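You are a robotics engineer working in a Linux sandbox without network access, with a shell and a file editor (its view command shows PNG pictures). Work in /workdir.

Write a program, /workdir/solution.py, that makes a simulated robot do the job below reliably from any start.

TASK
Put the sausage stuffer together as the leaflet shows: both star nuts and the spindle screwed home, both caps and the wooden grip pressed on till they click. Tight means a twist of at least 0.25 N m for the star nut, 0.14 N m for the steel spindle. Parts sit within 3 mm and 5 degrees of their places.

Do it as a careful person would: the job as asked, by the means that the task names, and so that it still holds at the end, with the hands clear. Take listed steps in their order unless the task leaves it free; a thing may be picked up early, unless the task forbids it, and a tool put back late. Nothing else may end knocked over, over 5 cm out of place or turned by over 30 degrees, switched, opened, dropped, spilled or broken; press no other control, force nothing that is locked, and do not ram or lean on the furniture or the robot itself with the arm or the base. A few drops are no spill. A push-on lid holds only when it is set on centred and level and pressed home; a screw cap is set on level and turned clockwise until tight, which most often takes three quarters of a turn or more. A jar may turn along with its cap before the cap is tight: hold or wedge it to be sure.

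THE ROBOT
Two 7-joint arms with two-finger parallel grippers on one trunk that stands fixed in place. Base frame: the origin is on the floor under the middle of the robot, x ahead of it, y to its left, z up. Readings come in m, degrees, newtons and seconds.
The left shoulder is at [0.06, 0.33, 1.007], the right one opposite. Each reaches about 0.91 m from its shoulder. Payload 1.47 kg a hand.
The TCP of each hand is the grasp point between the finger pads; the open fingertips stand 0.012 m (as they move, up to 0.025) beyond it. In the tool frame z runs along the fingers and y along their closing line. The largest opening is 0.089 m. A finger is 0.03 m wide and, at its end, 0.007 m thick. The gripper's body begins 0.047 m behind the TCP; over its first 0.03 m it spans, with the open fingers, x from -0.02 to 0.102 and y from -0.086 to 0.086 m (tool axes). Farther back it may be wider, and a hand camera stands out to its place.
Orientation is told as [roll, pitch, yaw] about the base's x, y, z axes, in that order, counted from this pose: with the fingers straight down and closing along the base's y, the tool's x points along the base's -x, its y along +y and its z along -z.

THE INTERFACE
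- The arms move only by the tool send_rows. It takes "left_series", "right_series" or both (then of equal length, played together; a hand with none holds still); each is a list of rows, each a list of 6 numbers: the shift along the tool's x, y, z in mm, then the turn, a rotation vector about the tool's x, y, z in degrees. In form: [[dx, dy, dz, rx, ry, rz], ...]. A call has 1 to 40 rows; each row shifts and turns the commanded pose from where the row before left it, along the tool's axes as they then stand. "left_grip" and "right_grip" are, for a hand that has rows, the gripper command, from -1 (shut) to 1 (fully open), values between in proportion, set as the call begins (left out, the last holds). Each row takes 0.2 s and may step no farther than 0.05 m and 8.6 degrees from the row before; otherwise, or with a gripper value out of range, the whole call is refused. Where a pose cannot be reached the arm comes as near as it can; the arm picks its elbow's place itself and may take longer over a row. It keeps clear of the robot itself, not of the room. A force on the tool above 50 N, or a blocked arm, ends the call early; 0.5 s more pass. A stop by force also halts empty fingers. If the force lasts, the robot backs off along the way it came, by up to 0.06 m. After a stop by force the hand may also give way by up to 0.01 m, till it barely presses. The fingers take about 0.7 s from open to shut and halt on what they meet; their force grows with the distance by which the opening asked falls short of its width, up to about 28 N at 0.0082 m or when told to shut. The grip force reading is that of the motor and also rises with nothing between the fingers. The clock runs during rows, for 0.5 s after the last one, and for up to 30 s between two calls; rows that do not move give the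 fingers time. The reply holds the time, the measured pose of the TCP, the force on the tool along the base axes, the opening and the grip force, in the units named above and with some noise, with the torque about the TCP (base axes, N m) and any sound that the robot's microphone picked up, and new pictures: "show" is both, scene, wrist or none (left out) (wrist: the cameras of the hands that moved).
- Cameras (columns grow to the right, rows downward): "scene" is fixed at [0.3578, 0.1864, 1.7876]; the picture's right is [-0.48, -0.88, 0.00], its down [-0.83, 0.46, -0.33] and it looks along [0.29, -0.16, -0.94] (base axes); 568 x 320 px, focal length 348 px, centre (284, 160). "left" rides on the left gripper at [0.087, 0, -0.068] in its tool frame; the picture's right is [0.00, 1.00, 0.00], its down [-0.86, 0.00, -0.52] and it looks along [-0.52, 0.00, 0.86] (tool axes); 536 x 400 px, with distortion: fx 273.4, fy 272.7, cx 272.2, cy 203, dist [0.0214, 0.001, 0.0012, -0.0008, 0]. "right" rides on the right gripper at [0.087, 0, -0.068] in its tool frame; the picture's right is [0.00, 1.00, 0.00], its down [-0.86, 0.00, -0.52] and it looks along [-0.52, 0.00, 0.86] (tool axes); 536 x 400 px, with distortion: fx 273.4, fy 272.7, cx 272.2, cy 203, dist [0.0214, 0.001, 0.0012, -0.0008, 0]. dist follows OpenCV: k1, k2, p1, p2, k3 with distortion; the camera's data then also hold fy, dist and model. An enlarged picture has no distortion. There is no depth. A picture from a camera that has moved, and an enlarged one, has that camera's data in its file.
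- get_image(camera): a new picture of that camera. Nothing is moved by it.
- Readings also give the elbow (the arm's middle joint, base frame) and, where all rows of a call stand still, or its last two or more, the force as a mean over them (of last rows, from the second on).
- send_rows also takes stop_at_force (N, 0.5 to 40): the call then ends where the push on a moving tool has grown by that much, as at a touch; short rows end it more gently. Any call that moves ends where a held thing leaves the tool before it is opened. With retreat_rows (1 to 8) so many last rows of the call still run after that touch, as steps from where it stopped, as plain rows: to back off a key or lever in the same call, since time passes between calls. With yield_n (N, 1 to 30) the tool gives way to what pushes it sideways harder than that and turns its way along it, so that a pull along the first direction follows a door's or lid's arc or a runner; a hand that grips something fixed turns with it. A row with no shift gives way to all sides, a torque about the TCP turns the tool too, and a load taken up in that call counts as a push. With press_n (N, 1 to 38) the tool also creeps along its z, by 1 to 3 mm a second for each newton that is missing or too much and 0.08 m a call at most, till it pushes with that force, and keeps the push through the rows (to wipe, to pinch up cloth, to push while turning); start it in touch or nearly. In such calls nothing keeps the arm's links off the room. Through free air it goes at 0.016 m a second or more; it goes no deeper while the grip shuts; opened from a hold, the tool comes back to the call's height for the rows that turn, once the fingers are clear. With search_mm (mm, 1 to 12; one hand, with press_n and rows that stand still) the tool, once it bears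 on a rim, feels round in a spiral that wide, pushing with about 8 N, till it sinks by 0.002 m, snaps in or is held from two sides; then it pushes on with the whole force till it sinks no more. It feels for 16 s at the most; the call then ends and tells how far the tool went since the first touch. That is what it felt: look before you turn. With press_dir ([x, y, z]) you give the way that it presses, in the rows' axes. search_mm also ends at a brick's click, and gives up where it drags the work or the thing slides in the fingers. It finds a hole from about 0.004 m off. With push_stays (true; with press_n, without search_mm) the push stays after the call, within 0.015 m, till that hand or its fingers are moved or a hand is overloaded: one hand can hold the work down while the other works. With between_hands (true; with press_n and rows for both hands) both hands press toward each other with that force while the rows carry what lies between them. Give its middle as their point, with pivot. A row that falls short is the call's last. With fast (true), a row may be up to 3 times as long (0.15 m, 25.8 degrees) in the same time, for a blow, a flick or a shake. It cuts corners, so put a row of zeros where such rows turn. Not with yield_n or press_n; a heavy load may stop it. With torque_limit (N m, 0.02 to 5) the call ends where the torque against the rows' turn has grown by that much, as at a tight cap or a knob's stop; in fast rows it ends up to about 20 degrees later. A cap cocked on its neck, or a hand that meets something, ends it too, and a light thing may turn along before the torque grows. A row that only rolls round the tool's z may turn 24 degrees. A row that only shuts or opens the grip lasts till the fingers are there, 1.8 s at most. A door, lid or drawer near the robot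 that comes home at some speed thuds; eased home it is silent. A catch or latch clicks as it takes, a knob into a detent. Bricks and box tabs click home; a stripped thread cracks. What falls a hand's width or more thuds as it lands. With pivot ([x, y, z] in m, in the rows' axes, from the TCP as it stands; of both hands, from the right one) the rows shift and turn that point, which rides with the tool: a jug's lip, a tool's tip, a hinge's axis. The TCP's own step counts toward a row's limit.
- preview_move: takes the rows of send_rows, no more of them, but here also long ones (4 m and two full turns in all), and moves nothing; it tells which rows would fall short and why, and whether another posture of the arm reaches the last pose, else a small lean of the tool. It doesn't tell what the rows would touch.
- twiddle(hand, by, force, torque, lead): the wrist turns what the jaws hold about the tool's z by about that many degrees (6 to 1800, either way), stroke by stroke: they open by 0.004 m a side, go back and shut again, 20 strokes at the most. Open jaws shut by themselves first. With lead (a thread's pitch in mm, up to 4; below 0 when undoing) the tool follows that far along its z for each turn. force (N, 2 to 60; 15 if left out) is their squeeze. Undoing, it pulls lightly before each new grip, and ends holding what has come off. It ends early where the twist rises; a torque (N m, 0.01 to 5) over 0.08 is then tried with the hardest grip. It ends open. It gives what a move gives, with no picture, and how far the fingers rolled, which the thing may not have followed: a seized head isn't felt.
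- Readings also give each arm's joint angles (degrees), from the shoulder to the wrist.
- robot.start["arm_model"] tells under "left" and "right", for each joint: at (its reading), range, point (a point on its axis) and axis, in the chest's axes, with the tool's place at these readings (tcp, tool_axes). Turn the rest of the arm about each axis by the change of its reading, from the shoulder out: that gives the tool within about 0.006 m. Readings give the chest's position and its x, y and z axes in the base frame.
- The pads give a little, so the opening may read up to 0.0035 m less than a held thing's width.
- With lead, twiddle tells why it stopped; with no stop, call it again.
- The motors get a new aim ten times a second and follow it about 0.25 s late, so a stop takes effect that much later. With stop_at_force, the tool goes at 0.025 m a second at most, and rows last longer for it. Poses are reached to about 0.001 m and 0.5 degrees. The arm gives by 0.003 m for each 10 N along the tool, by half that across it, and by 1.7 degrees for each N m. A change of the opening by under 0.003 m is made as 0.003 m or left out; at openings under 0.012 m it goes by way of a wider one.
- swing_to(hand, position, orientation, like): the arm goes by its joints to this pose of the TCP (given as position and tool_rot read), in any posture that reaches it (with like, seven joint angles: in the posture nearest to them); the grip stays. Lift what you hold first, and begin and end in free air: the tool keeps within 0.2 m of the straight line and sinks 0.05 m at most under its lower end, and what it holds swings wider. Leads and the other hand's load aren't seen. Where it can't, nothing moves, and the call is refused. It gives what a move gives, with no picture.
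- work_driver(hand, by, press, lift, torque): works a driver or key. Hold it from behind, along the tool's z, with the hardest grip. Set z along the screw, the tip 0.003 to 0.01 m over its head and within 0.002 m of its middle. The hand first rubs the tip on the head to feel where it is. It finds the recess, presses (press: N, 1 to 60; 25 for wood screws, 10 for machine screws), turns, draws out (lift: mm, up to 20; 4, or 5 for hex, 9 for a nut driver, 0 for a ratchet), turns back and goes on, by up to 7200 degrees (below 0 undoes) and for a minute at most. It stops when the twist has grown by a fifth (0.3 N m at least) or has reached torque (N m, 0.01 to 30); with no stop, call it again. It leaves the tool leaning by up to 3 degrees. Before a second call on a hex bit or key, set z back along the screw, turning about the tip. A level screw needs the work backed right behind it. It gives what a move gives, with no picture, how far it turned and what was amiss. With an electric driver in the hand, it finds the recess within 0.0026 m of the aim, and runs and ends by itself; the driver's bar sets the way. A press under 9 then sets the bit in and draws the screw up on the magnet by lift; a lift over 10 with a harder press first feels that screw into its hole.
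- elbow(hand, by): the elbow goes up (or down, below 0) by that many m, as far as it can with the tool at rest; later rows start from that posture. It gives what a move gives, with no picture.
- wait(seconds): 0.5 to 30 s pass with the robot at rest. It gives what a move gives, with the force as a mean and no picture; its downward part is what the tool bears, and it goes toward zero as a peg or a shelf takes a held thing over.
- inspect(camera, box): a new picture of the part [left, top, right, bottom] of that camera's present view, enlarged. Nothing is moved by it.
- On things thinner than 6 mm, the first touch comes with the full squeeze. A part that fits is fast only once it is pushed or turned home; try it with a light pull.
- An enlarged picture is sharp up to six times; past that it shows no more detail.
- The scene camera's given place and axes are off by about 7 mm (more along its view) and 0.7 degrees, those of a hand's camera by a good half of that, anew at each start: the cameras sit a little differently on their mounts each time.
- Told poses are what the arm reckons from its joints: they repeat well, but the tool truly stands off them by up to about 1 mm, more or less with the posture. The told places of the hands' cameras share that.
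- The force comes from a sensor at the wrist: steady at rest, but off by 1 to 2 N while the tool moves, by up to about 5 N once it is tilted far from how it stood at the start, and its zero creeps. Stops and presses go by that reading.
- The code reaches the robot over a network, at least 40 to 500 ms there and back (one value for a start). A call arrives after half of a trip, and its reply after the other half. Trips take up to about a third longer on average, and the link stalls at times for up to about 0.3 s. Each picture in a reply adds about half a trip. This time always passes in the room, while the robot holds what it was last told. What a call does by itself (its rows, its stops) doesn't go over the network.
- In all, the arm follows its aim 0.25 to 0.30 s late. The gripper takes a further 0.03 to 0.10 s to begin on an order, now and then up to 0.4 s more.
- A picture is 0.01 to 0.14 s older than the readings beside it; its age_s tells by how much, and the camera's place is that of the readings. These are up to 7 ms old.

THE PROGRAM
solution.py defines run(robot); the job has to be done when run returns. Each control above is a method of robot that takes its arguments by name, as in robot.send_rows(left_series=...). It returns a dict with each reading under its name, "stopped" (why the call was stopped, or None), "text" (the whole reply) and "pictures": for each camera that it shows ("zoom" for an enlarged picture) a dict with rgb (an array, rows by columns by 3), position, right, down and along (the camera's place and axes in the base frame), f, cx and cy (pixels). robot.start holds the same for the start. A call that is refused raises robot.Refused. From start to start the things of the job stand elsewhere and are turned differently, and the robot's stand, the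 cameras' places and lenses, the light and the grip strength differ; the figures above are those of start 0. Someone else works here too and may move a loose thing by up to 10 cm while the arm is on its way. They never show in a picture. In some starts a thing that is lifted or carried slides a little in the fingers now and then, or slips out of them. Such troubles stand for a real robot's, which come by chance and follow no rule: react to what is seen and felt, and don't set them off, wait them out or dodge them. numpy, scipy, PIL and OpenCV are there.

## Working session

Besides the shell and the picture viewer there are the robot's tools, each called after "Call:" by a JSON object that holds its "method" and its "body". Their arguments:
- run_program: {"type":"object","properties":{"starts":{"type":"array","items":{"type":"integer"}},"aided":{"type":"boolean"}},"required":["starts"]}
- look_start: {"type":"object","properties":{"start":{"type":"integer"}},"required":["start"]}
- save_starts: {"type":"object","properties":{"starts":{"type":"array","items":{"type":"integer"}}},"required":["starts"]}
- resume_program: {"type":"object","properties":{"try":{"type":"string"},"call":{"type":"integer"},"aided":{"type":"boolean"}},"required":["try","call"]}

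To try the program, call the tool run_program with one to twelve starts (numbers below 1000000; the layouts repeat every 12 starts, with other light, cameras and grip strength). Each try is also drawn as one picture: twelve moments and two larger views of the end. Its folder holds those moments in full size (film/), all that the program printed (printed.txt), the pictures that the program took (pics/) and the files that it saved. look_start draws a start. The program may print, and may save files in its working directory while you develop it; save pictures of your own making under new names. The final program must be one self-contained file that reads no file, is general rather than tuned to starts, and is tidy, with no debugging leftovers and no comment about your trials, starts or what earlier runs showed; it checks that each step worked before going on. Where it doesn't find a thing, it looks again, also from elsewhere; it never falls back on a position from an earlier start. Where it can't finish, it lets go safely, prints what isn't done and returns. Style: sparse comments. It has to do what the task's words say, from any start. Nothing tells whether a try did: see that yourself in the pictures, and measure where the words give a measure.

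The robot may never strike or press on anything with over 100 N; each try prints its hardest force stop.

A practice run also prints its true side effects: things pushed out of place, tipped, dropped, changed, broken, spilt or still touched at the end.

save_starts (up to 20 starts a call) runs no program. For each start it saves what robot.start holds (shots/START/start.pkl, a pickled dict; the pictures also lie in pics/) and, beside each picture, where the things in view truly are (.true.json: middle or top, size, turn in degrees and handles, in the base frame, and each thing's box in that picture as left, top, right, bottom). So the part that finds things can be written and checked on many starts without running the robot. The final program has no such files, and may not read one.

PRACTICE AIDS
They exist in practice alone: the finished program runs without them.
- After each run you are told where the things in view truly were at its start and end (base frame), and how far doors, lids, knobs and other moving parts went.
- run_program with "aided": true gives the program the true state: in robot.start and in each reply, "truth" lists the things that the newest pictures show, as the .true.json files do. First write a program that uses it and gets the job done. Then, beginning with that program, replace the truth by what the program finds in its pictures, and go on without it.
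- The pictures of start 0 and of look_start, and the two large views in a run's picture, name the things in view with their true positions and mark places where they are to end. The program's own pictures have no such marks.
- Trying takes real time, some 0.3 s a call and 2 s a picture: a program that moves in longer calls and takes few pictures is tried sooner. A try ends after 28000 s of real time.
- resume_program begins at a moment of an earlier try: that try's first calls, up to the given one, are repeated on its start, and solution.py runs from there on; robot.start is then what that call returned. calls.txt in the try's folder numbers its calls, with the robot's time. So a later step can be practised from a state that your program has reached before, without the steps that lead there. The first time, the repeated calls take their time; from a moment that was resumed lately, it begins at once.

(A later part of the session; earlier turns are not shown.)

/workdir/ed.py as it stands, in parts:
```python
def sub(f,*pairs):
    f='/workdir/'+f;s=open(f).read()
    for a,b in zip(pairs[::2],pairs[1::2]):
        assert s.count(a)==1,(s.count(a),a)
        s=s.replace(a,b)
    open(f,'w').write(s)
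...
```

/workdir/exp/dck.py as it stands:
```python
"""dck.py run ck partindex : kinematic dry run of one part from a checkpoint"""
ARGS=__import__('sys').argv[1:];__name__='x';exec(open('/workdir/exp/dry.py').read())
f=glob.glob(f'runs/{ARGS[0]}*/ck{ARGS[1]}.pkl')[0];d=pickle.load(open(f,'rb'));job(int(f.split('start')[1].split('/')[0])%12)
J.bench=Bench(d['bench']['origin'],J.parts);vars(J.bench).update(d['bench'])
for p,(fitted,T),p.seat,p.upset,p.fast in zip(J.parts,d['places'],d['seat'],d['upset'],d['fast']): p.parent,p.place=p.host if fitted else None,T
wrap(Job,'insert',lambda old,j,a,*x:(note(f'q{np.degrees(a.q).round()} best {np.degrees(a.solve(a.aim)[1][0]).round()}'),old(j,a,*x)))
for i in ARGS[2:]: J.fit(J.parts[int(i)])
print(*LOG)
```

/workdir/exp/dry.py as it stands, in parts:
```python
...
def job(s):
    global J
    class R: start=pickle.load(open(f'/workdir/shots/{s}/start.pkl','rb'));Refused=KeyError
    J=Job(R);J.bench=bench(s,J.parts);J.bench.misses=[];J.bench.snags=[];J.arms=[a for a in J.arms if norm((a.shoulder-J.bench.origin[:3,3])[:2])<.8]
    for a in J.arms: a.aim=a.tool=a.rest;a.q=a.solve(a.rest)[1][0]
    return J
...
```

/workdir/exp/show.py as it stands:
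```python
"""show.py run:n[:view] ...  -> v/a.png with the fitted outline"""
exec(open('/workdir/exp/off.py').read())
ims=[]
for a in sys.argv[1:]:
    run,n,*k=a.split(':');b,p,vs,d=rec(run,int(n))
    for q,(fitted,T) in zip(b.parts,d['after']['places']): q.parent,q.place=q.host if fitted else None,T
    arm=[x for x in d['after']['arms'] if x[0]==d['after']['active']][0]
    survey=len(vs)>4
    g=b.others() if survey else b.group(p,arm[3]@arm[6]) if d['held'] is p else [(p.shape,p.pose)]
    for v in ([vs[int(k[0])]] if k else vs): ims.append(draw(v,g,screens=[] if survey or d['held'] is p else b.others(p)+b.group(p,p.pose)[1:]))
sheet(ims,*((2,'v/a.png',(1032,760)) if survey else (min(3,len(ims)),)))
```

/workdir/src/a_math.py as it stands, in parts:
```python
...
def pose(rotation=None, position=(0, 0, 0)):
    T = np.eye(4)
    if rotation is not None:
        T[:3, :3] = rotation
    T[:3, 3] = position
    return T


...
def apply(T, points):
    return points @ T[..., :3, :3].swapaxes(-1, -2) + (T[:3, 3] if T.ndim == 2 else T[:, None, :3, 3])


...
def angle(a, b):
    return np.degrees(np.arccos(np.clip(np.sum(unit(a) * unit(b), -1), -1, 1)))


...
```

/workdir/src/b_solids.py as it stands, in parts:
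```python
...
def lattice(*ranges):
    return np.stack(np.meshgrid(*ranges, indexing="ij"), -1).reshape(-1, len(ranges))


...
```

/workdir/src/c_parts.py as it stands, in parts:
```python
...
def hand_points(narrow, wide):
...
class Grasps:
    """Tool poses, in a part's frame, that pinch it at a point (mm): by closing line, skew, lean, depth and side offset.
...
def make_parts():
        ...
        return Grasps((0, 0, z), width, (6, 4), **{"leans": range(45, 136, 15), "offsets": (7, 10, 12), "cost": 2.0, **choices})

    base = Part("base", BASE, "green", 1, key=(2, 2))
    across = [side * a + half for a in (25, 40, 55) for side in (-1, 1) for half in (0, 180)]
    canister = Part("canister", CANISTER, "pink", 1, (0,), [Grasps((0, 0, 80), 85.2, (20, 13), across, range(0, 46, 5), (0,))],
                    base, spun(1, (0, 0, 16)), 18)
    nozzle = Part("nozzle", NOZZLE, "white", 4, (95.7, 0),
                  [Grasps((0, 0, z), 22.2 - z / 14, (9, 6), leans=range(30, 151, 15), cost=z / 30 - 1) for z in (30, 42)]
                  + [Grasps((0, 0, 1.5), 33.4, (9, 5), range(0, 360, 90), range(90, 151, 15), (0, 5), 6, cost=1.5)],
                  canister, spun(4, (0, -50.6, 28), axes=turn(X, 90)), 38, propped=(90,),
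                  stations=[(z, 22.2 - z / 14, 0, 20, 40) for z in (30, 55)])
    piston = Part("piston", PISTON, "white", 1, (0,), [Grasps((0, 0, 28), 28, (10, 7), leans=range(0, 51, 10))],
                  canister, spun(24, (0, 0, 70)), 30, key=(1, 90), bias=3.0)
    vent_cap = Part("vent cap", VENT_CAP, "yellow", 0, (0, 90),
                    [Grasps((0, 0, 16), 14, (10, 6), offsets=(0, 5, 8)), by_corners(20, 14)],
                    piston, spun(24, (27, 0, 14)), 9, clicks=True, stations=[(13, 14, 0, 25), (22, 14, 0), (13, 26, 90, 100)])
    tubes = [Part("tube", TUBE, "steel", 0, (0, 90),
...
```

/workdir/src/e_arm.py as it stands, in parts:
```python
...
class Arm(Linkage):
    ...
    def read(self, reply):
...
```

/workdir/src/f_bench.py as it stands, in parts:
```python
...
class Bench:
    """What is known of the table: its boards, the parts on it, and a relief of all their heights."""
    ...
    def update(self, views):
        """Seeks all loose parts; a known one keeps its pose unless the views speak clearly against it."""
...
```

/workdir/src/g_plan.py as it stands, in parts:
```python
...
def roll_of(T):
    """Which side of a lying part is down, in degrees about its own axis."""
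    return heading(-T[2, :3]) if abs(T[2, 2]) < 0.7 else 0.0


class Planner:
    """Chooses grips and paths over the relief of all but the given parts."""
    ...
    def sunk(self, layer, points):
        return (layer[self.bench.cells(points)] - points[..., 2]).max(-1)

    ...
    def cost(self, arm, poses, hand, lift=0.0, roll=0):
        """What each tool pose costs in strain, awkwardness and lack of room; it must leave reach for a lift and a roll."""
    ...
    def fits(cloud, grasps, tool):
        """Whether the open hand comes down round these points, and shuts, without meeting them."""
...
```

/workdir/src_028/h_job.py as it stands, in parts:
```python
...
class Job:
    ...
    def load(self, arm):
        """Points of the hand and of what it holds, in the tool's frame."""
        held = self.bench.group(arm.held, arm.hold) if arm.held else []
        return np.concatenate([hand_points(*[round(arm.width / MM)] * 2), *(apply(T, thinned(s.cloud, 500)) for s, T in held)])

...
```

```bash
cd /workdir && export OMP_NUM_THREADS=1 OPENBLAS_NUM_THREADS=1 && for r in 027_start137 028_start149 032_start185; do echo $r; grep -c "no hand reaches" runs/$r/out.txt; grep "pick nozzle" runs/$r/out.txt; done
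cat > exp/why5.py <<'E'
"""why5.py run ck partindex"""
__name__='x';exec(open('/workdir/exp/dry.py').read())
run,ck,i=sys.argv[1],sys.argv[2],int(sys.argv[3]);s=int(run.split('start')[1])%12;job(s);p=J.parts[i]
d=pickle.load(open(f'/workdir/runs/{run}/ck{ck}.pkl','rb'));J.bench=Bench(d['bench']['origin'],J.parts);vars(J.bench).update(d['bench'])
for q,(f,T),q.upset in zip(J.parts,d['places'],d['upset']): q.parent,q.place=q.host if f else None,T
pl=Planner(J.bench,p);print(p.name,p.pose[:3,3]*1e3,p.pose[:3,2],'roll',roll_of(p.pose))
cloud=apply(p.pose,p.shape.cloud);a=J.arms[0]
leans,depths,offs=range(60,181,5),(9,7,5,3),(0,3,6,9,12)
g=Grasps((0,0,1.5),33.4,depths,range(0,360,90),leans,offs,3)
W=np.tile(lattice(np.unique([leans,np.negative(leans)]),depths,np.unique([offs,np.negative(offs)])),(4,1))
tools=p.pose@g.poses;keep=(np.abs(tools[:,2,1])<.72)&(tools[:,2,2]<.1);tools,W=tools[keep],W[keep]
hand=hand_points(g.width,g.opening);pk=pl.cost(a,tools,hand,.04)
for k in np.flatnonzero(np.isfinite(pk)):
    print(W[k],round(angle(tools[k][:3,2],-Z)),round(pk[k],1),'sunk',[round(float(pl.sunk(l,apply(tools[k],hand)))*1e3,1) for l in pl.layers],pl.fits(cloud,g,tools[k]))
E
python3 exp/why5.py 036_start209 134 2 | head -120
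```

```text
027_start137
0
028_start149
0
 pick nozzle right cost 6.3 tilt 39 call 90
 pick nozzle right cost 0.8 tilt 6 call 117
032_start185
3
 pick nozzle right cost 8.6 tilt 39 call 222
 pick nozzle right cost 0.9 tilt 6 call 249
nozzle [ 862.91 -104.55  746.91] [ 0.92 -0.36 -0.14] roll -15.634241630339249
[-140    9  -12] 44 3.7 sunk [-0.5, 0.1, 0.7, 2.8] False
[-140    7  -12] 44 1.6 sunk [-1.9, -1.3, -0.7, 1.4] False
[-140    7   -9] 44 3.6 sunk [-0.0, 0.6, 1.2, 3.3] False
[-140    5  -12] 44 1.2 sunk [-3.4, -2.8, -2.2, -0.1] False
[-140    5   -9] 44 1.5 sunk [-1.5, -0.9, -0.3, 1.8] False
[-140    3  -12] 44 1.2 sunk [-4.8, -4.2, -3.6, -1.5] False
[-140    3   -9] 44 1.5 sunk [-2.9, -2.3, -1.7, 0.4] False
[-140    3   -6] 44 2.1 sunk [-1.0, -0.4, 0.2, 2.3] False
[-135    9  -12] 39 1.5 sunk [-1.6, -1.0, -0.4, 1.7] False
[-135    7  -12] 39 1.5 sunk [-3.1, -2.5, -1.9, 0.2] False
[-135    7   -9] 39 1.4 sunk [-1.4, -0.8, -0.2, 1.9] False
[-135    5  -12] 39 1.1 sunk [-4.7, -4.1, -3.5, -1.4] False
[-135    5   -9] 39 1.4 sunk [-3.0, -2.4, -1.8, 0.3] False
[-135    5   -6] 39 1.4 sunk [-1.2, -0.6, -0.0, 2.1] False
[-135    3  -12] 39 1.1 sunk [-6.2, -5.6, -5.0, -2.9] False
[-135    3   -9] 39 1.1 sunk [-4.5, -3.9, -3.3, -1.2] False
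[-135    3   -6] 39 1.4 sunk [-2.8, -2.2, -1.6, 0.5] False
[-135    3   -3] 39 2.0 sunk [-1.1, -0.5, 0.1, 2.2] False
[-130    9  -12] 35 1.9 sunk [-1.5, -0.9, -0.3, 1.8] False
[-130    9   -9] 35 3.8 sunk [-0.0, 0.6, 1.2, 3.3] False
[-130    7  -12] 35 1.8 sunk [-3.2, -2.6, -2.0, 0.1] False
[-130    7   -9] 35 1.6 sunk [-1.7, -1.1, -0.5, 1.6] False
[-130    7   -6] 35 3.6 sunk [-0.1, 0.5, 1.1, 3.2] False
[-130    5  -12] 35 1.4 sunk [-4.8, -4.2, -3.6, -1.5] False
[-130    5   -9] 35 1.5 sunk [-3.3, -2.7, -2.1, 0.0] False
[-130    5   -6] 35 1.5 sunk [-1.8, -1.2, -0.6, 1.5] False
[-130    5   -3] 35 3.5 sunk [-0.3, 0.3, 0.9, 3.0] False
[-130    3  -12] 35 1.3 sunk [-6.4, -5.8, -5.2, -3.1] False
[-130    3   -9] 35 1.2 sunk [-4.9, -4.3, -3.7, -1.6] False
[-130    3   -6] 35 1.1 sunk [-3.4, -2.8, -2.2, -0.1] False
[-130    3   -3] 35 1.4 sunk [-1.9, -1.3, -0.7, 1.4] False
[-130    3    0] 35 3.4 sunk [-0.4, 0.2, 0.8, 2.9] False
[-125    5   -3] 30 2.8 sunk [-1.1, -0.5, 0.1, 2.2] False
[-125    3   -3] 30 2.0 sunk [-2.8, -2.2, -1.6, 0.5] False
[-125    3    0] 30 1.8 sunk [-1.5, -0.9, -0.3, 1.8] False
[-125    3    3] 30 3.8 sunk [-0.2, 0.4, 1.0, 3.1] False
[125   5   3] 30 2.8 sunk [-1.1, -0.5, 0.1, 2.2] False
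[125   3  -3] 30 3.8 sunk [-0.2, 0.4, 1.0, 3.1] False
[125   3   0] 30 1.9 sunk [-1.5, -0.9, -0.3, 1.8] False
[125   3   3] 30 2.1 sunk [-2.8, -2.2, -1.6, 0.5] False
[130   9   9] 35 4.1 sunk [-0.0, 0.6, 1.2, 3.3] False
[130   9  12] 35 2.1 sunk [-1.5, -0.9, -0.3, 1.8] False
[130   7   6] 35 3.9 sunk [-0.1, 0.5, 1.1, 3.2] False
[130   7   9] 35 1.9 sunk [-1.7, -1.1, -0.5, 1.6] False
[130   7  12] 35 2.0 sunk [-3.2, -2.6, -2.0, 0.1] False
[130   5   3] 35 3.8 sunk [-0.3, 0.3, 0.9, 3.0] False
[130   5   6] 35 1.7 sunk [-1.8, -1.2, -0.6, 1.5] False
[130   5   9] 35 1.8 sunk [-3.3, -2.7, -2.1, 0.0] False
[130   5  12] 35 1.6 sunk [-4.8, -4.2, -3.6, -1.5] False
[130   3   0] 35 3.7 sunk [-0.4, 0.2, 0.8, 2.9] False
[130   3   3] 35 1.6 sunk [-1.9, -1.3, -0.7, 1.4] False
[130   3   6] 35 1.4 sunk [-3.4, -2.8, -2.2, -0.1] False
[130   3   9] 35 1.5 sunk [-4.9, -4.3, -3.7, -1.6] False
[130   3  12] 35 1.5 sunk [-6.4, -5.8, -5.2, -3.1] False
[135   9  12] 39 1.9 sunk [-1.6, -1.0, -0.4, 1.7] False
[135   7   9] 39 1.8 sunk [-1.4, -0.8, -0.2, 1.9] False
[135   7  12] 39 1.8 sunk [-3.1, -2.5, -1.9, 0.2] False
[135   5   6] 39 1.8 sunk [-1.2, -0.6, -0.0, 2.1] False
[135   5   9] 39 1.8 sunk [-3.0, -2.4, -1.8, 0.3] False
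[135   5  12] 39 1.5 sunk [-4.7, -4.1, -3.5, -1.4] False
[135   3   3] 39 2.4 sunk [-1.1, -0.5, 0.1, 2.2] False
[135   3   6] 39 1.8 sunk [-2.8, -2.2, -1.6, 0.5] False
[135   3   9] 39 1.5 sunk [-4.5, -3.9, -3.3, -1.2] False
[135   3  12] 39 1.5 sunk [-6.2, -5.6, -5.0, -2.9] False
[140   9  12] 44 2.0 sunk [-1.7, -1.1, -0.5, 1.6] False
[140   7   9] 44 2.0 sunk [-1.3, -0.7, -0.1, 2.0] False
[140   7  12] 44 2.1 sunk [-3.2, -2.6, -2.0, 0.1] False
[140   5   6] 44 2.6 sunk [-0.8, -0.2, 0.4, 2.5] False
[140   5   9] 44 2.0 sunk [-2.7, -2.1, -1.5, 0.6] False
[140   5  12] 44 1.7 sunk [-4.6, -4.0, -3.4, -1.3] False
[140   3   3] 44 4.0 sunk [-0.3, 0.3, 0.9, 3.0] False
[140   3   6] 44 2.0 sunk [-2.2, -1.6, -1.0, 1.1] False
[140   3   9] 44 1.7 sunk [-4.1, -3.5, -2.9, -0.8] False
[140   3  12] 44 1.7 sunk [-6.1, -5.5, -4.9, -2.8] False
[145   9  12] 49 2.2 sunk [-2.0, -1.4, -0.8, 1.3] False
[145   7   9] 49 2.8 sunk [-1.2, -0.6, 0.0, 2.1] False
[145   7  12] 49 2.2 sunk [-3.3, -2.7, -2.1, 0.0] False
[145   5   6] 49 4.3 sunk [-0.4, 0.2, 0.8, 2.9] False
[145   5   9] 49 2.2 sunk [-2.5, -1.9, -1.3, 0.8] False
[145   5  12] 49 1.9 sunk [-4.6, -4.0, -3.4, -1.3] False
[145   3   6] 49 2.2 sunk [-1.7, -1.1, -0.5, 1.6] False
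[145   3   9] 49 1.9 sunk [-3.8, -3.2, -2.6, -0.5] False
[145   3  12] 49 1.9 sunk [-5.9, -5.3, -4.7, -2.6] False
[150   9  12] 53 2.5 sunk [-2.2, -1.6, -1.0, 1.1] False
[150   7   9] 53 3.1 sunk [-1.2, -0.6, 0.0, 2.1] False
[150   7  12] 53 2.2 sunk [-3.4, -2.8, -2.2, -0.1] False
[150   5   6] 53 4.7 sunk [-0.1, 0.5, 1.1, 3.2] False
[150   5   9] 53 2.6 sunk [-2.4, -1.8, -1.2, 0.9] False
[150   5  12] 53 2.2 sunk [-4.6, -4.0, -3.4, -1.3] False
[150   3   6] 53 2.6 sunk [-1.3, -0.7, -0.1, 2.0] False
[150   3   9] 53 2.3 sunk [-3.6, -3.0, -2.4, -0.3] False
[150   3  12] 53 2.3 sunk [-5.8, -5.2, -4.6, -2.5] False
[155   9   9] 58 5.0 sunk [-0.2, 0.4, 1.0, 3.1] False
[155   9  12] 58 2.9 sunk [-2.6, -2.0, -1.4, 0.7] False
[155   7   9] 58 3.0 sunk [-1.2, -0.6, -0.0, 2.1] False
[155   7  12] 58 2.6 sunk [-3.6, -3.0, -2.4, -0.3] False
[155   5   9] 58 3.0 sunk [-2.3, -1.7, -1.1, 1.0] False
[155   5  12] 58 2.7 sunk [-4.7, -4.1, -3.5, -1.4] False
[155   3   6] 58 3.7 sunk [-0.9, -0.3, 0.3, 2.4] False
[155   3   9] 58 2.8 sunk [-3.4, -2.8, -2.2, -0.1] False
[155   3  12] 58 2.7 sunk [-5.8, -5.2, -4.6, -2.5] False
[160   9   9] 63 5.4 sunk [-0.4, 0.2, 0.8, 9.7] False
[160   9  12] 63 3.3 sunk [-3.0, -2.4, -1.8, 8.8] False
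[160   7   9] 63 3.4 sunk [-1.4, -0.8, -0.2, 1.9] False
[160   7  12] 63 3.1 sunk [-3.9, -3.3, -2.7, -0.6] False
[160   5   9] 63 3.4 sunk [-2.3, -1.7, -1.1, 1.0] False
[160   5  12] 63 3.1 sunk [-4.8, -4.2, -3.6, -1.5] False
[160   3   6] 63 4.1 sunk [-0.7, -0.1, 0.5, 2.6] False
[160   3   9] 63 3.5 sunk [-3.2, -2.6, -2.0, 0.1] False
[160   3  12] 63 3.2 sunk [-5.7, -5.1, -4.5, -2.4] False
[165   9  12] 67 6.1 sunk [-0.3, 0.7, 1.3, 17.4] False
[165   7  12] 67 4.7 sunk [-1.7, -0.1, 0.5, 15.6] False
[165   5   9] 67 6.2 sunk [-1.7, 0.1, 2.4, 6.7] False
[165   5  12] 67 4.1 sunk [-4.4, -2.5, -0.3, 5.0] False
[165   3   9] 67 4.8 sunk [-2.5, -1.9, 1.3, 3.7] False
[165   3  12] 67 4.1 sunk [-5.2, -4.6, -2.0, 3.3] False
```

```bash
cd /workdir && export OMP_NUM_THREADS=1 OPENBLAS_NUM_THREADS=1 && python3 exp/show.py 036_start209:17 036_start209:20
```

```text
(no output)
```

```bash
cd /workdir && export OMP_NUM_THREADS=1 OPENBLAS_NUM_THREADS=1 && sed -i 's/leans,depths,offs=range(60,181,5),(9,7,5,3),(0,3,6,9,12)/leans,depths,offs=range(90,181,15),(9,5,3),(0,5,9,12)/; s/leans,offs,3)/leans,offs,int(sys.argv[4]))/' exp/why5.py; python3 exp/why5.py 036_start209 134 2 6 | head -50;  python3 exp/why5.py 036_start209 134 2 8 | head -50
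```

```text
nozzle [ 862.91 -104.55  746.91] [ 0.92 -0.36 -0.14] roll -15.634241630339249
[-135    9  -12] 39 2.1 sunk [-0.8, -0.2, 0.4, 2.5] False
[-135    5  -12] 39 1.1 sunk [-3.9, -3.3, -2.7, -0.6] True
[-135    5   -9] 39 1.4 sunk [-2.2, -1.6, -1.0, 1.1] True
[-135    3  -12] 39 1.1 sunk [-5.4, -4.8, -4.2, -2.1] True
[-135    3   -9] 39 1.1 sunk [-3.7, -3.1, -2.5, -0.4] True
[-135    3   -5] 39 1.4 sunk [-1.4, -0.8, -0.2, 1.9] True
[135   9  12] 39 2.5 sunk [-0.8, -0.2, 0.4, 2.5] False
[135   5   9] 39 1.8 sunk [-2.2, -1.6, -1.0, 1.1] True
[135   5  12] 39 1.5 sunk [-3.9, -3.3, -2.7, -0.6] True
[135   3   5] 39 1.8 sunk [-1.4, -0.8, -0.2, 1.9] True
[135   3   9] 39 1.5 sunk [-3.7, -3.1, -2.5, -0.4] True
[135   3  12] 39 1.5 sunk [-5.4, -4.8, -4.2, -2.1] True
[150   9  12] 53 2.5 sunk [-1.4, -0.8, -0.2, 1.9] False
[150   5   9] 53 2.6 sunk [-1.6, -1.0, -0.4, 1.7] True
[150   5  12] 53 2.2 sunk [-3.8, -3.2, -2.6, -0.5] True
[150   3   9] 53 2.6 sunk [-2.8, -2.2, -1.6, 0.5] True
[150   3  12] 53 2.3 sunk [-5.0, -4.4, -3.8, -1.7] True
[165   9  12] 67 6.1 sunk [-0.3, 0.7, 1.3, 17.4] False
[165   5   9] 67 6.2 sunk [-1.5, 0.1, 2.4, 6.7] False
[165   5  12] 67 4.1 sunk [-4.2, -2.5, -0.3, 5.0] True
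[165   3   9] 67 4.8 sunk [-2.3, -1.7, 1.3, 3.7] True
[165   3  12] 67 4.1 sunk [-5.0, -4.4, -2.0, 3.3] True
nozzle [ 862.91 -104.55  746.91] [ 0.92 -0.36 -0.14] roll -15.634241630339249
[-135    9  -12] 39 3.6 sunk [-0.3, 0.3, 0.9, 3.0] True
[-135    5  -12] 39 1.1 sunk [-3.4, -2.8, -2.2, -0.1] True
[-135    5   -9] 39 1.4 sunk [-1.6, -1.0, -0.4, 1.7] True
[-135    3  -12] 39 1.1 sunk [-4.9, -4.3, -3.7, -1.6] True
[-135    3   -9] 39 1.4 sunk [-3.2, -2.6, -2.0, 0.1] True
[-135    3   -5] 39 2.0 sunk [-0.9, -0.3, 0.3, 2.4] True
[135   9  12] 39 4.0 sunk [-0.3, 0.3, 0.9, 3.0] True
[135   5   9] 39 1.8 sunk [-1.6, -1.0, -0.4, 1.7] True
[135   5  12] 39 1.5 sunk [-3.4, -2.8, -2.2, -0.1] True
[135   3   5] 39 2.4 sunk [-0.9, -0.3, 0.3, 2.4] True
[135   3   9] 39 1.8 sunk [-3.2, -2.6, -2.0, 0.1] True
[135   3  12] 39 1.5 sunk [-4.9, -4.3, -3.7, -1.6] True
[150   9  12] 53 3.1 sunk [-0.9, -0.3, 0.3, 2.4] True
[150   5   9] 53 3.2 sunk [-1.0, -0.4, 0.2, 2.3] True
[150   5  12] 53 2.5 sunk [-3.3, -2.7, -2.1, 0.0] True
[150   3   9] 53 2.6 sunk [-2.2, -1.6, -1.0, 1.1] True
[150   3  12] 53 2.3 sunk [-4.5, -3.9, -3.3, -1.2] True
[165   9  12] 67 6.1 sunk [-0.3, 0.7, 1.3, 17.4] True
[165   5   9] 67 6.2 sunk [-1.0, 0.1, 2.4, 6.7] True
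[165   5  12] 67 4.1 sunk [-3.7, -2.5, -0.3, 5.0] True
[165   3   9] 67 4.8 sunk [-1.8, -1.2, 1.3, 3.7] True
[165   3  12] 67 4.1 sunk [-4.4, -3.8, -2.0, 3.3] True
```

View /workdir/v/a.png

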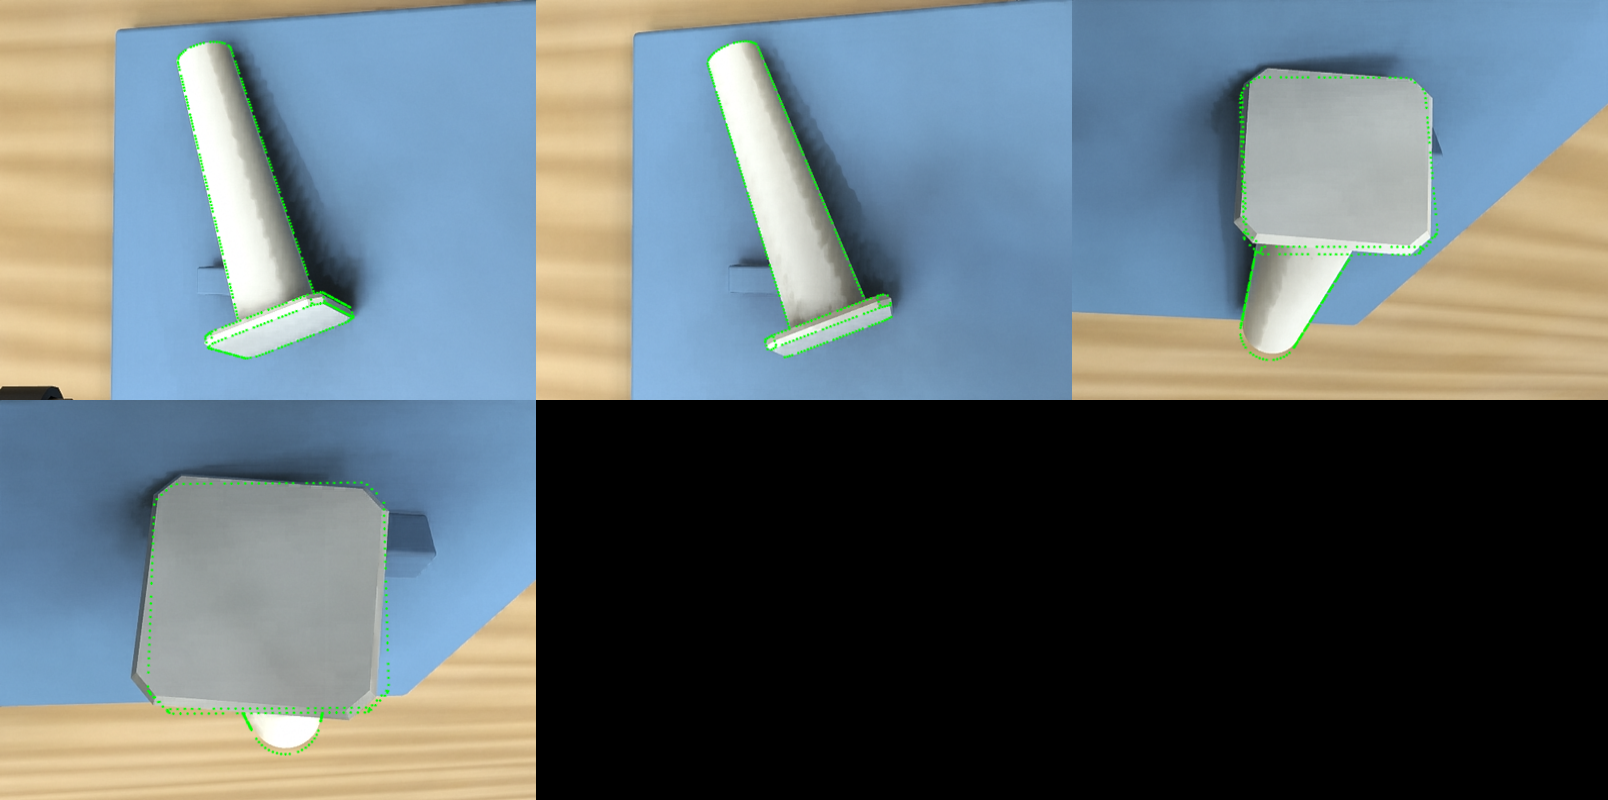

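```bash
cd /workdir && export OMP_NUM_THREADS=1 OPENBLAS_NUM_THREADS=1 && cp -r src src_036 && python3 - <<'E'
from ed import *
sub('src/c_parts.py','range(90, 151, 15), (0, 5), 6, cost=1.5)]','range(90, 166, 15), (0, 5, 9, 12), 7, cost=1.5)]')
E
python3 build.py most=6; (python3 exp/dck.py 036_start209 134 2; python3 exp/dck.py 036_start209 88 2; python3 exp/dck.py 032_start185 88 2 ) & python3 exp/dry.py 5 | cut -c1-600; wait
```

```text
2091 lines
|nozz r6.6 t39 set39 r0.6 t6 q[-34.  24.  20. 113. -11.  45. 110.] best [ -9.  22.  -7. 113.   4.  45. 100.] in0
|nozz r6.6 t39 set39 r0.6 t6 q[-31.  23.  17. 113. -10.  45. -71.] best [ -9.  22.  -7. 113.   4.  45. -80.] in0
|nozz r6.5 t39 set39 r0.6 t6 q[-40.  24.  26. 113. -15.  46. 112.] best [-10.  22.  -6. 113.   3.  45. 100.] in0
5 |cani r3.3 t15 in15 |nozz r6.4 t38 set39 r0.5 t6 in0 |vent r0.0 t0 set0 r1.7 t0 in0 |pist r0.6 t0 in0 |tube r1.5 t0 in0 |tube r1.5 t0 in0 |cros r0.6 t0 in0 |star r0.7 t10 in10 r0.3 t0 x51 !SHORT(screw) |star r5.2 t37 in40 r0.3 t0 x51 !SHORT(screw) |spin r6.1 t52 swing in30 r2.7 t0 x49 !SHORT(screw) |hand r1.0 t20 in20 |red  r0.6 t0 in0 |wood swing r1.6 t30 in30 || sim 1423s cpu 48s
```

```bash
cd /workdir && cat exp/dry.py; cat exp/dev.py
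```

```text
"""kinematic dry run: dry.py layout[:seed] ...   (seed: one loose thing is moved by up to 10 cm)"""
exec(open('/workdir/exp/off.py').read())
import traceback
cv2.setNumThreads(1)
LOG=[];S=dict(rows=0)
def note(t):
    if t not in LOG[-2:]: LOG.append(t)
def run_(a,path,opening=None,**o):
    if opening is not None: a.width=opening if opening else (S['w']*MM if a.room else 0)
    if not len(path): return None
    ps=np.array([a.aim,*path]);k=3 if o.get('fast') else 1
    assert all(gap(A,B)[0]<=.05*k and gap(A,B)[1]<=8.6*k for A,B in zip(ps,ps[1:])),'row too long'
    S['rows']+=len(path)+3.5
    if opening is None and S.get('strokes',0)<6:
        q=a.follow(a.q,path);fn=[f.name for f in traceback.extract_stack() if f.filename.endswith('h_job.py')][-1]
        if q is None:
            c,q,_=a.solve(np.array(path));note(f'!SHORT({fn}{"" if np.isfinite(c).all() else " far"})');q=q[np.isfinite(c)]
        if len(q): a.q=q[-1]
        if J.bench.boards:
            pl=Planner(J.bench,a.held,S.get('part') if a.room or fn in('straddle','rise','push_home') else None);d=pl.sunk(pl.heights,apply(np.array(path),hand_points(*[round(a.width/MM)]*2))).max()
            if d>0: note(f'!HIT({fn} {d*1e3:.0f})')
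    a.aim=a.tool=path[-1]
    if o.get('torque_limit') and not a.held:
        S['strokes']=S.get('strokes',0)+1
        if S['part'].place[2,3]-S['part'].seats[0][2,3]<1e-5: note(f"x{S.pop('strokes')}");return 'torque'
def call_(a,c,position,orientation,like):
    a.aim=a.tool=pose(Rotation.from_euler('xyz',orientation,degrees=True).as_matrix()@DOWN,position);a.q=np.radians(like)*a.signs;note('swing');return dict(stopped=None)
Arm.run,Arm.call,Arm.settle=run_,call_,lambda a:None
Arm.look=lambda *a:0;Job.measure=Job.measure_hold=Job.check=lambda *a:None
Job.holds_fast=Job.tighten=lambda *a:True
Job.press=lambda j,a,t:(setattr(a,"clicked",True),30)[1]
Job.lower=lambda j,a,T,short:a.move(lifted(T,short-2.5*MM)@inv(a.hold))
Job.survey=lambda j:setattr(j,'surveys',1)
def wrap(cls,name,f):
    old=getattr(cls,name);setattr(cls,name,lambda *a,**k:f(old,*a,**k))
def tilt(T): return f'{angle(T[:3,2],-Z):.0f}'
def _h(old,j,p,m):
    if m.arm: S['w']=m.grasps.width;S['part']=p;note(f'{m.arm.side[0]}{m.cost:.1f} t{tilt(p.pose@m.grasp)}'+(f' w{m.grasps.width:.0f}s{gap(m.grasp,m.hold)[1]:.0f}' if m.grasps.costs.min()>5 else ''))
    return old(j,p,m)
def _f(old,j,p):
    t=time.time();LOG.append('|'+p.name[:4])
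    try: old(j,p)
    except Trouble as e:
        note(f'!!{e}');a=j.active
        if not p.parent: p.parent,p.place=p.host,[s for s in p.seats if not any(o.parent and o.name==p.name and gap(o.place,s)[0]<.02 for o in j.parts)][0]
        if a: a.take(None);a.room=None
    if time.time()-t>25: note(f'({time.time()-t:.0f}s)')
def _s(old,j,a,T):
    note('set'+tilt(T@inv(a.hold)));j.travel(a,lifted(T,.015)@inv(a.hold));a.move(T@inv(a.hold));a.held.place=T;j.release(a)
wrap(Job,'hover',_h);wrap(Job,'fit',_f);wrap(Job,'insert',lambda old,j,a,*x:(note('in'+tilt(a.aim)),old(j,a,*x)));wrap(Job,'set_down',_s)
def job(s):
    global J
    class R: start=pickle.load(open(f'/workdir/shots/{s}/start.pkl','rb'));Refused=KeyError
    J=Job(R);J.bench=bench(s,J.parts);J.bench.misses=[];J.bench.snags=[];J.arms=[a for a in J.arms if norm((a.shoulder-J.bench.origin[:3,3])[:2])<.8]
    for a in J.arms: a.aim=a.tool=a.rest;a.q=a.solve(a.rest)[1][0]
    return J
if __name__=='__main__':
  for arg in sys.argv[1:]:
    s=int(arg.split(':')[0]);job(s);LOG.clear();S['rows']=0;t=time.time()
    J.assemble();print(arg,*LOG,f"|| sim {S['rows']*.2:.0f}s cpu {time.time()-t:.0f}s",flush=True)

# ---- development harness (not part of the final program)
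import pickle, time, traceback
np.set_printoptions(precision=1, suppress=True, linewidth=220, legacy='1.25')
OUT = open('out.txt', 'w'); RAW = open('raw.txt', 'w'); T0 = time.time()
NAMES = dict(base='stuffer base', canister='filled canister', piston='white piston', crossbar='green crossbar', handwheel='black handwheel', nozzle='white nozzle', nut='star nut', tube='spacer tube', spindle='steel spindle', red='red wheel cap', vent='yellow vent cap', grip='wooden grip')
def P(*a): print(*a, file=OUT, flush=True)
class Spy:
    def __init__(s, r, n=0): s.r, s.n, s.start, s.Refused, s.truth, s.last = r, n, r.start, r.Refused, [], None
    def __getattr__(s, k):
        def f(**kw):
            s.n += 1
            rep = getattr(s.r, k)(**kw); s.last = rep
            if rep.get('truth'): s.truth = rep['truth'] + [u for u in s.truth if not any(u['name'] == w['name'] and (u['name'] not in ('star nut', 'spacer tube') or norm(np.subtract(u['centre'], w['centre'])) < .015) for w in rep['truth'])][:40]
            if k not in ('inspect', 'get_image'):
                a = JOB.active.side if JOB.active else 'left'
                o = {q.replace(a + '_', ''): (len(v) if 'series' in q else np.round(v, 2).tolist() if not isinstance(v, (str, bool)) else v) for q, v in kw.items()}
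                print(s.n, k, o, f"t{rep['clock']:.0f}", np.array(rep[a + '_position']) * 1e3, 'F', np.array(rep[a + '_force']), 'Mz', rep[a + '_torque'][2], 'w', round(rep[a + '_gripper_width'] * 1e3, 1), 'g', rep[a + '_grasp_force'], (rep['stopped'] or '').split(';')[0].replace('stopped in ', '').replace('the force on the tool changed by as much as was asked', 'TOUCH'), {q: v for q, v in rep.items() if not q.startswith(('left', 'right', 'chest', 'stopped')) and q not in ('clock', 'stopped', 'text', 'pictures', 'truth')} or '', file=RAW, flush=True)
            return rep
        return f
def err(part, T, least=0):
    c = apply(T, part.shape.middle); name = next(v for k, v in NAMES.items() if k in part.name)
    us = [u for u in JOB.robot.truth if u['name'] == name]
    if not us: return ''
    u = min(us, key=lambda u: norm(c - u['centre']))
    if norm(c - u['centre']) < least * MM: return ''
    return f"err {(c - u['centre']) * 1e3} tilt {angle(T[:3, 2], Z):.1f}/{u['tilt']} yaw {heading(T[:3, 0]):.1f}/{u['yaw']:.0f}"
SUP = [0]; CHK = [0, None]; _refine = refine
def refine(*a, **k):
    r = _refine(*a, **k); SUP[0] = r[0]; CHK[:] = max(CHK, r, key=first); return r
REC = [0]; DONE = []
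def state(): return dict(places=[(p.parent is not None, p.place) for p in JOB.parts], arms=[(a.side, a.mount, a.aim, a.tool, a.width, a.held and JOB.parts.index(a.held), a.hold) for a in JOB.arms], q=JOB.active and JOB.active.q, fast=[p.fast for p in JOB.parts], seat=[p.seat for p in JOB.parts], upset=[p.upset for p in JOB.parts], handled=JOB.handled and JOB.parts.index(JOB.handled), more=[(a.mount_support, a.held_width, a.room) for a in JOB.arms], gains=[a.gains for a in JOB.arms], done=list(DONE), active=JOB.active and JOB.active.side, surveys=JOB.surveys, n=JOB.robot.n)
def record(tag, part, views, before):
    REC[0] += 1
    pickle.dump(dict(part=JOB.parts.index(part), before=before, after=state(), truth=JOB.robot.truth, views=[(dict(rgb=v.rgb, f=v.f, cx=v.centre[0] + .5, cy=v.centre[1] + .5), v.camera, v.screens[0][1], v.w) for v in views]), open(f'r{REC[0]:03d}_{tag}.pkl', 'wb'))
    return f'r{REC[0]}'
def checkpoint(name, **more):
    b = JOB.bench
    pickle.dump(dict(state(), bench={k: v for k, v in vars(b).items() if k not in ('parts', 'places')}, **more), open(f'ck{JOB.robot.n}.pkl', 'wb')); P(f'== ck {JOB.robot.n} {name} [{time.time() - T0:.0f}s]')
def wrap(cls, name):
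    def deco(f):
        old = getattr(cls, name); setattr(cls, name, lambda *a, **k: f(old, *a, **k))
    return deco
LASTV = []; ALLV = []
@wrap(Arm, 'view_of')
def _(old, a, *x):
    v = old(a, *x); v.w = a.width; LASTV[:] = [v]; ALLV[:] = [None] * len(ALLV[:-3]) + ALLV[-3:] + [v]; return v
@wrap(Arm, 'calibrate')
def _(old, a, *x):
    r = old(a, *x); d = inv(MOUNT) @ a.mount; P('mount', a.side, d[:3, 3] * 1e3, rotvec(d) * 1e3, f'{SUP[0]:.2f}'); return r
@wrap(Bench, 'update')
def _(old, b, views):
    s = state(); r = old(b, views); P('survey', record('survey', JOB.parts[0], views, s), 'missing', [p.name for p in JOB.parts if p.place is None], 'off', [(p.name, e) for p in JOB.parts if not p.parent and p.place is not None for e in [err(p, p.pose, 4)] if e]); return r
@wrap(Job, 'measure')
def _(old, j, part, views, *x, **k):
    s, T = state(), part.pose; CHK[0] = 0
    ok = False
    try: r = old(j, part, views, *x, **k); ok = True; return r
    finally: (len(views) > 1 or not ok) and P('  see', part.name, record('see', part, views, s), f'{CHK[0]:.2f} {SUP[0]:.2f}', (part.pose - T)[:3, 3] * 1e3, err(part, part.pose))
@wrap(Job, 'measure_hold')
def _(old, j, arm, *x, **k):
    s, H, part = state(), arm.hold, arm.held; CHK[0] = 0
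    try: return old(j, arm, *x, **k)
    finally: P('  hold', record('hold', part, LASTV, s), f'{CHK[0]:.2f} w{arm.width * 1e3:.1f}', (apply(arm.hold, part.shape.middle) - apply(H, part.shape.middle)) * 1e3, np.degrees(rotvec(arm.hold @ inv(H))), err(part, arm.tool @ arm.hold))
@wrap(Job, 'check')
def _(old, j, arm, part, *x, **k):
    s, r, n = state(), None, len(ALLV)
    CHK[:] = 0, part.pose; T = part.pose
    try: r = old(j, arm, part, *x, **k); return r
    finally: P(' over', part.name, record('over', part, ALLV[n:], s), f'views {len(ALLV) - n} sup {CHK[0]:.2f} dz {(CHK[1][2, 3] - T[2, 3]) * 1e3:.1f}', err(part, part.pose))
@wrap(Job, 'pick')
def _(old, j, part, m):
    if m.arm: P(' pick', part.name, m.arm.side, f'cost {m.cost:.1f} tilt {angle((part.pose @ m.grasp)[:3, 2], -Z):.0f} call {j.robot.n}')
    return old(j, part, m)
@wrap(Job, 'insert')
def _(old, j, arm, part):
    checkpoint('insert ' + part.name, insert=1); return old(j, arm, part)
@wrap(Job, 'lower')
def _(old, j, arm, T, *x):
    n = j.robot.n
    try: return old(j, arm, T, *x)
    finally: P(' lower calls', n, j.robot.n - n, 'off', (arm.tool @ arm.hold - T)[:3, 3] * 1e3)
for _n in ('press', 'holds_fast', 'screw', 'tighten', 'push_home', 'set_down', 'let_go'):
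    @wrap(Job, _n)
    def _(old, j, *x, _n=_n):
        n = j.robot.n; r = old(j, *x); j.robot.n > n and P(' ' + _n, n, j.robot.n - n, '' if r is None else r); return r
@wrap(Job, 'fit')
def _(old, j, part):
    if j.parts.index(part) in DONE and part.parent: return
    checkpoint('fit ' + part.name)
    if part.name == UNTIL: raise SystemError('until')
    try: old(j, part)
    except (Trouble, j.robot.Refused) as e:
        P('TROUBLE', e, where(e)); checkpoint('trouble', trouble=1); TROUBLES.append(e)
        if len(TROUBLES) > MOST: raise SystemError('troubles')
        raise
    DONE.append(j.parts.index(part))
TROUBLES = []
PATHS = []
@wrap(Arm, 'run')
def _(old, a, path, *x, **k):
    q, T = a.q, a.aim
    r = old(a, path, *x, **k)
    if len(path) > 3:
        PATHS.append((a.side, q, T, np.array(path), a.q, a.tool))
        if not r and not alike(a.tool, path[-1], 6, 3): P(' SHORT', a.robot.n, gap(a.tool, path[-1]), np.degrees(a.q), [l for l in a.robot.last['text'].split('\n') if not l.startswith(('left_', 'right_', 'clock', 'chest'))])
    return r
@wrap(Arm, 'swing')
def _(old, a, *x):
    n = a.robot.n; old(a, *x); P(' swing', a.side, n, a.robot.n - n, alike(a.tool, x[0], 5, 3))
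def where(e): return ' < '.join(f'{f.name}:{f.lineno}' for f in traceback.extract_tb(e.__traceback__)[::-1] if f.name not in ('_', '<lambda>'))
def run(robot):
    global JOB
    JOB = None; spy = Spy(robot); JOB = j = Job(spy)
    try:
        if RESUME:
            d = pickle.load(open(RESUME, 'rb')); spy.n = d['n']; j.bench = Bench(d['bench']['origin'], j.parts); vars(j.bench).update(d['bench']); j.surveys = d['surveys']
            for p, (fitted, T) in zip(j.parts, d['places']): p.parent, p.place = p.host if fitted else None, T
            j.arms = [a for a in j.arms if a.side in [x[0] for x in d['arms']]]
            for a, (side, a.mount, a.aim, was, _, held, a.hold) in zip(j.arms, d['arms']):
                a.aim = a.tool @ inv(was) @ a.aim
                a.held = held and j.parts[held]
                if side == d['active']: j.active = a
            DONE[:] = d['done']
            for p, p.fast, p.seat in zip(j.parts, d['fast'], d.get('seat', [None] * 20)): pass
            for p, p.upset in zip(j.parts, d.get('upset', [])): pass
            j.handled = d.get('handled') and j.parts[d['handled']]
            if d.get('trouble') and j.handled: j.handled.upset = True
            for a, (a.mount_support, a.held_width, a.room) in zip(j.arms, d['more']): pass
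            for a, a.gains in zip(j.arms, d.get('gains', [1., 1.])): pass
            if 'prepare' in globals(): prepare(j)
            if 'trial' in globals(): return trial(j, d.get('insert'))
            if d.get('insert'): j.insert(j.active, j.active.held)
            if d.get('trouble'): j.let_go(); j.survey()
        left = j.assemble(); P('LEFT', [p.name for p in left]); print('left', [p.name for p in left])
    except Exception as e:
        P(repr(e), where(e)); checkpoint('crash')
    pickle.dump(PATHS, open('paths.pkl', 'wb'))
    import resource; P(f'end call {spy.n} [{time.time() - T0:.0f}s, cpu {time.process_time():.0f}s, {resource.getrusage(0).ru_maxrss // 1024} MB]')
```

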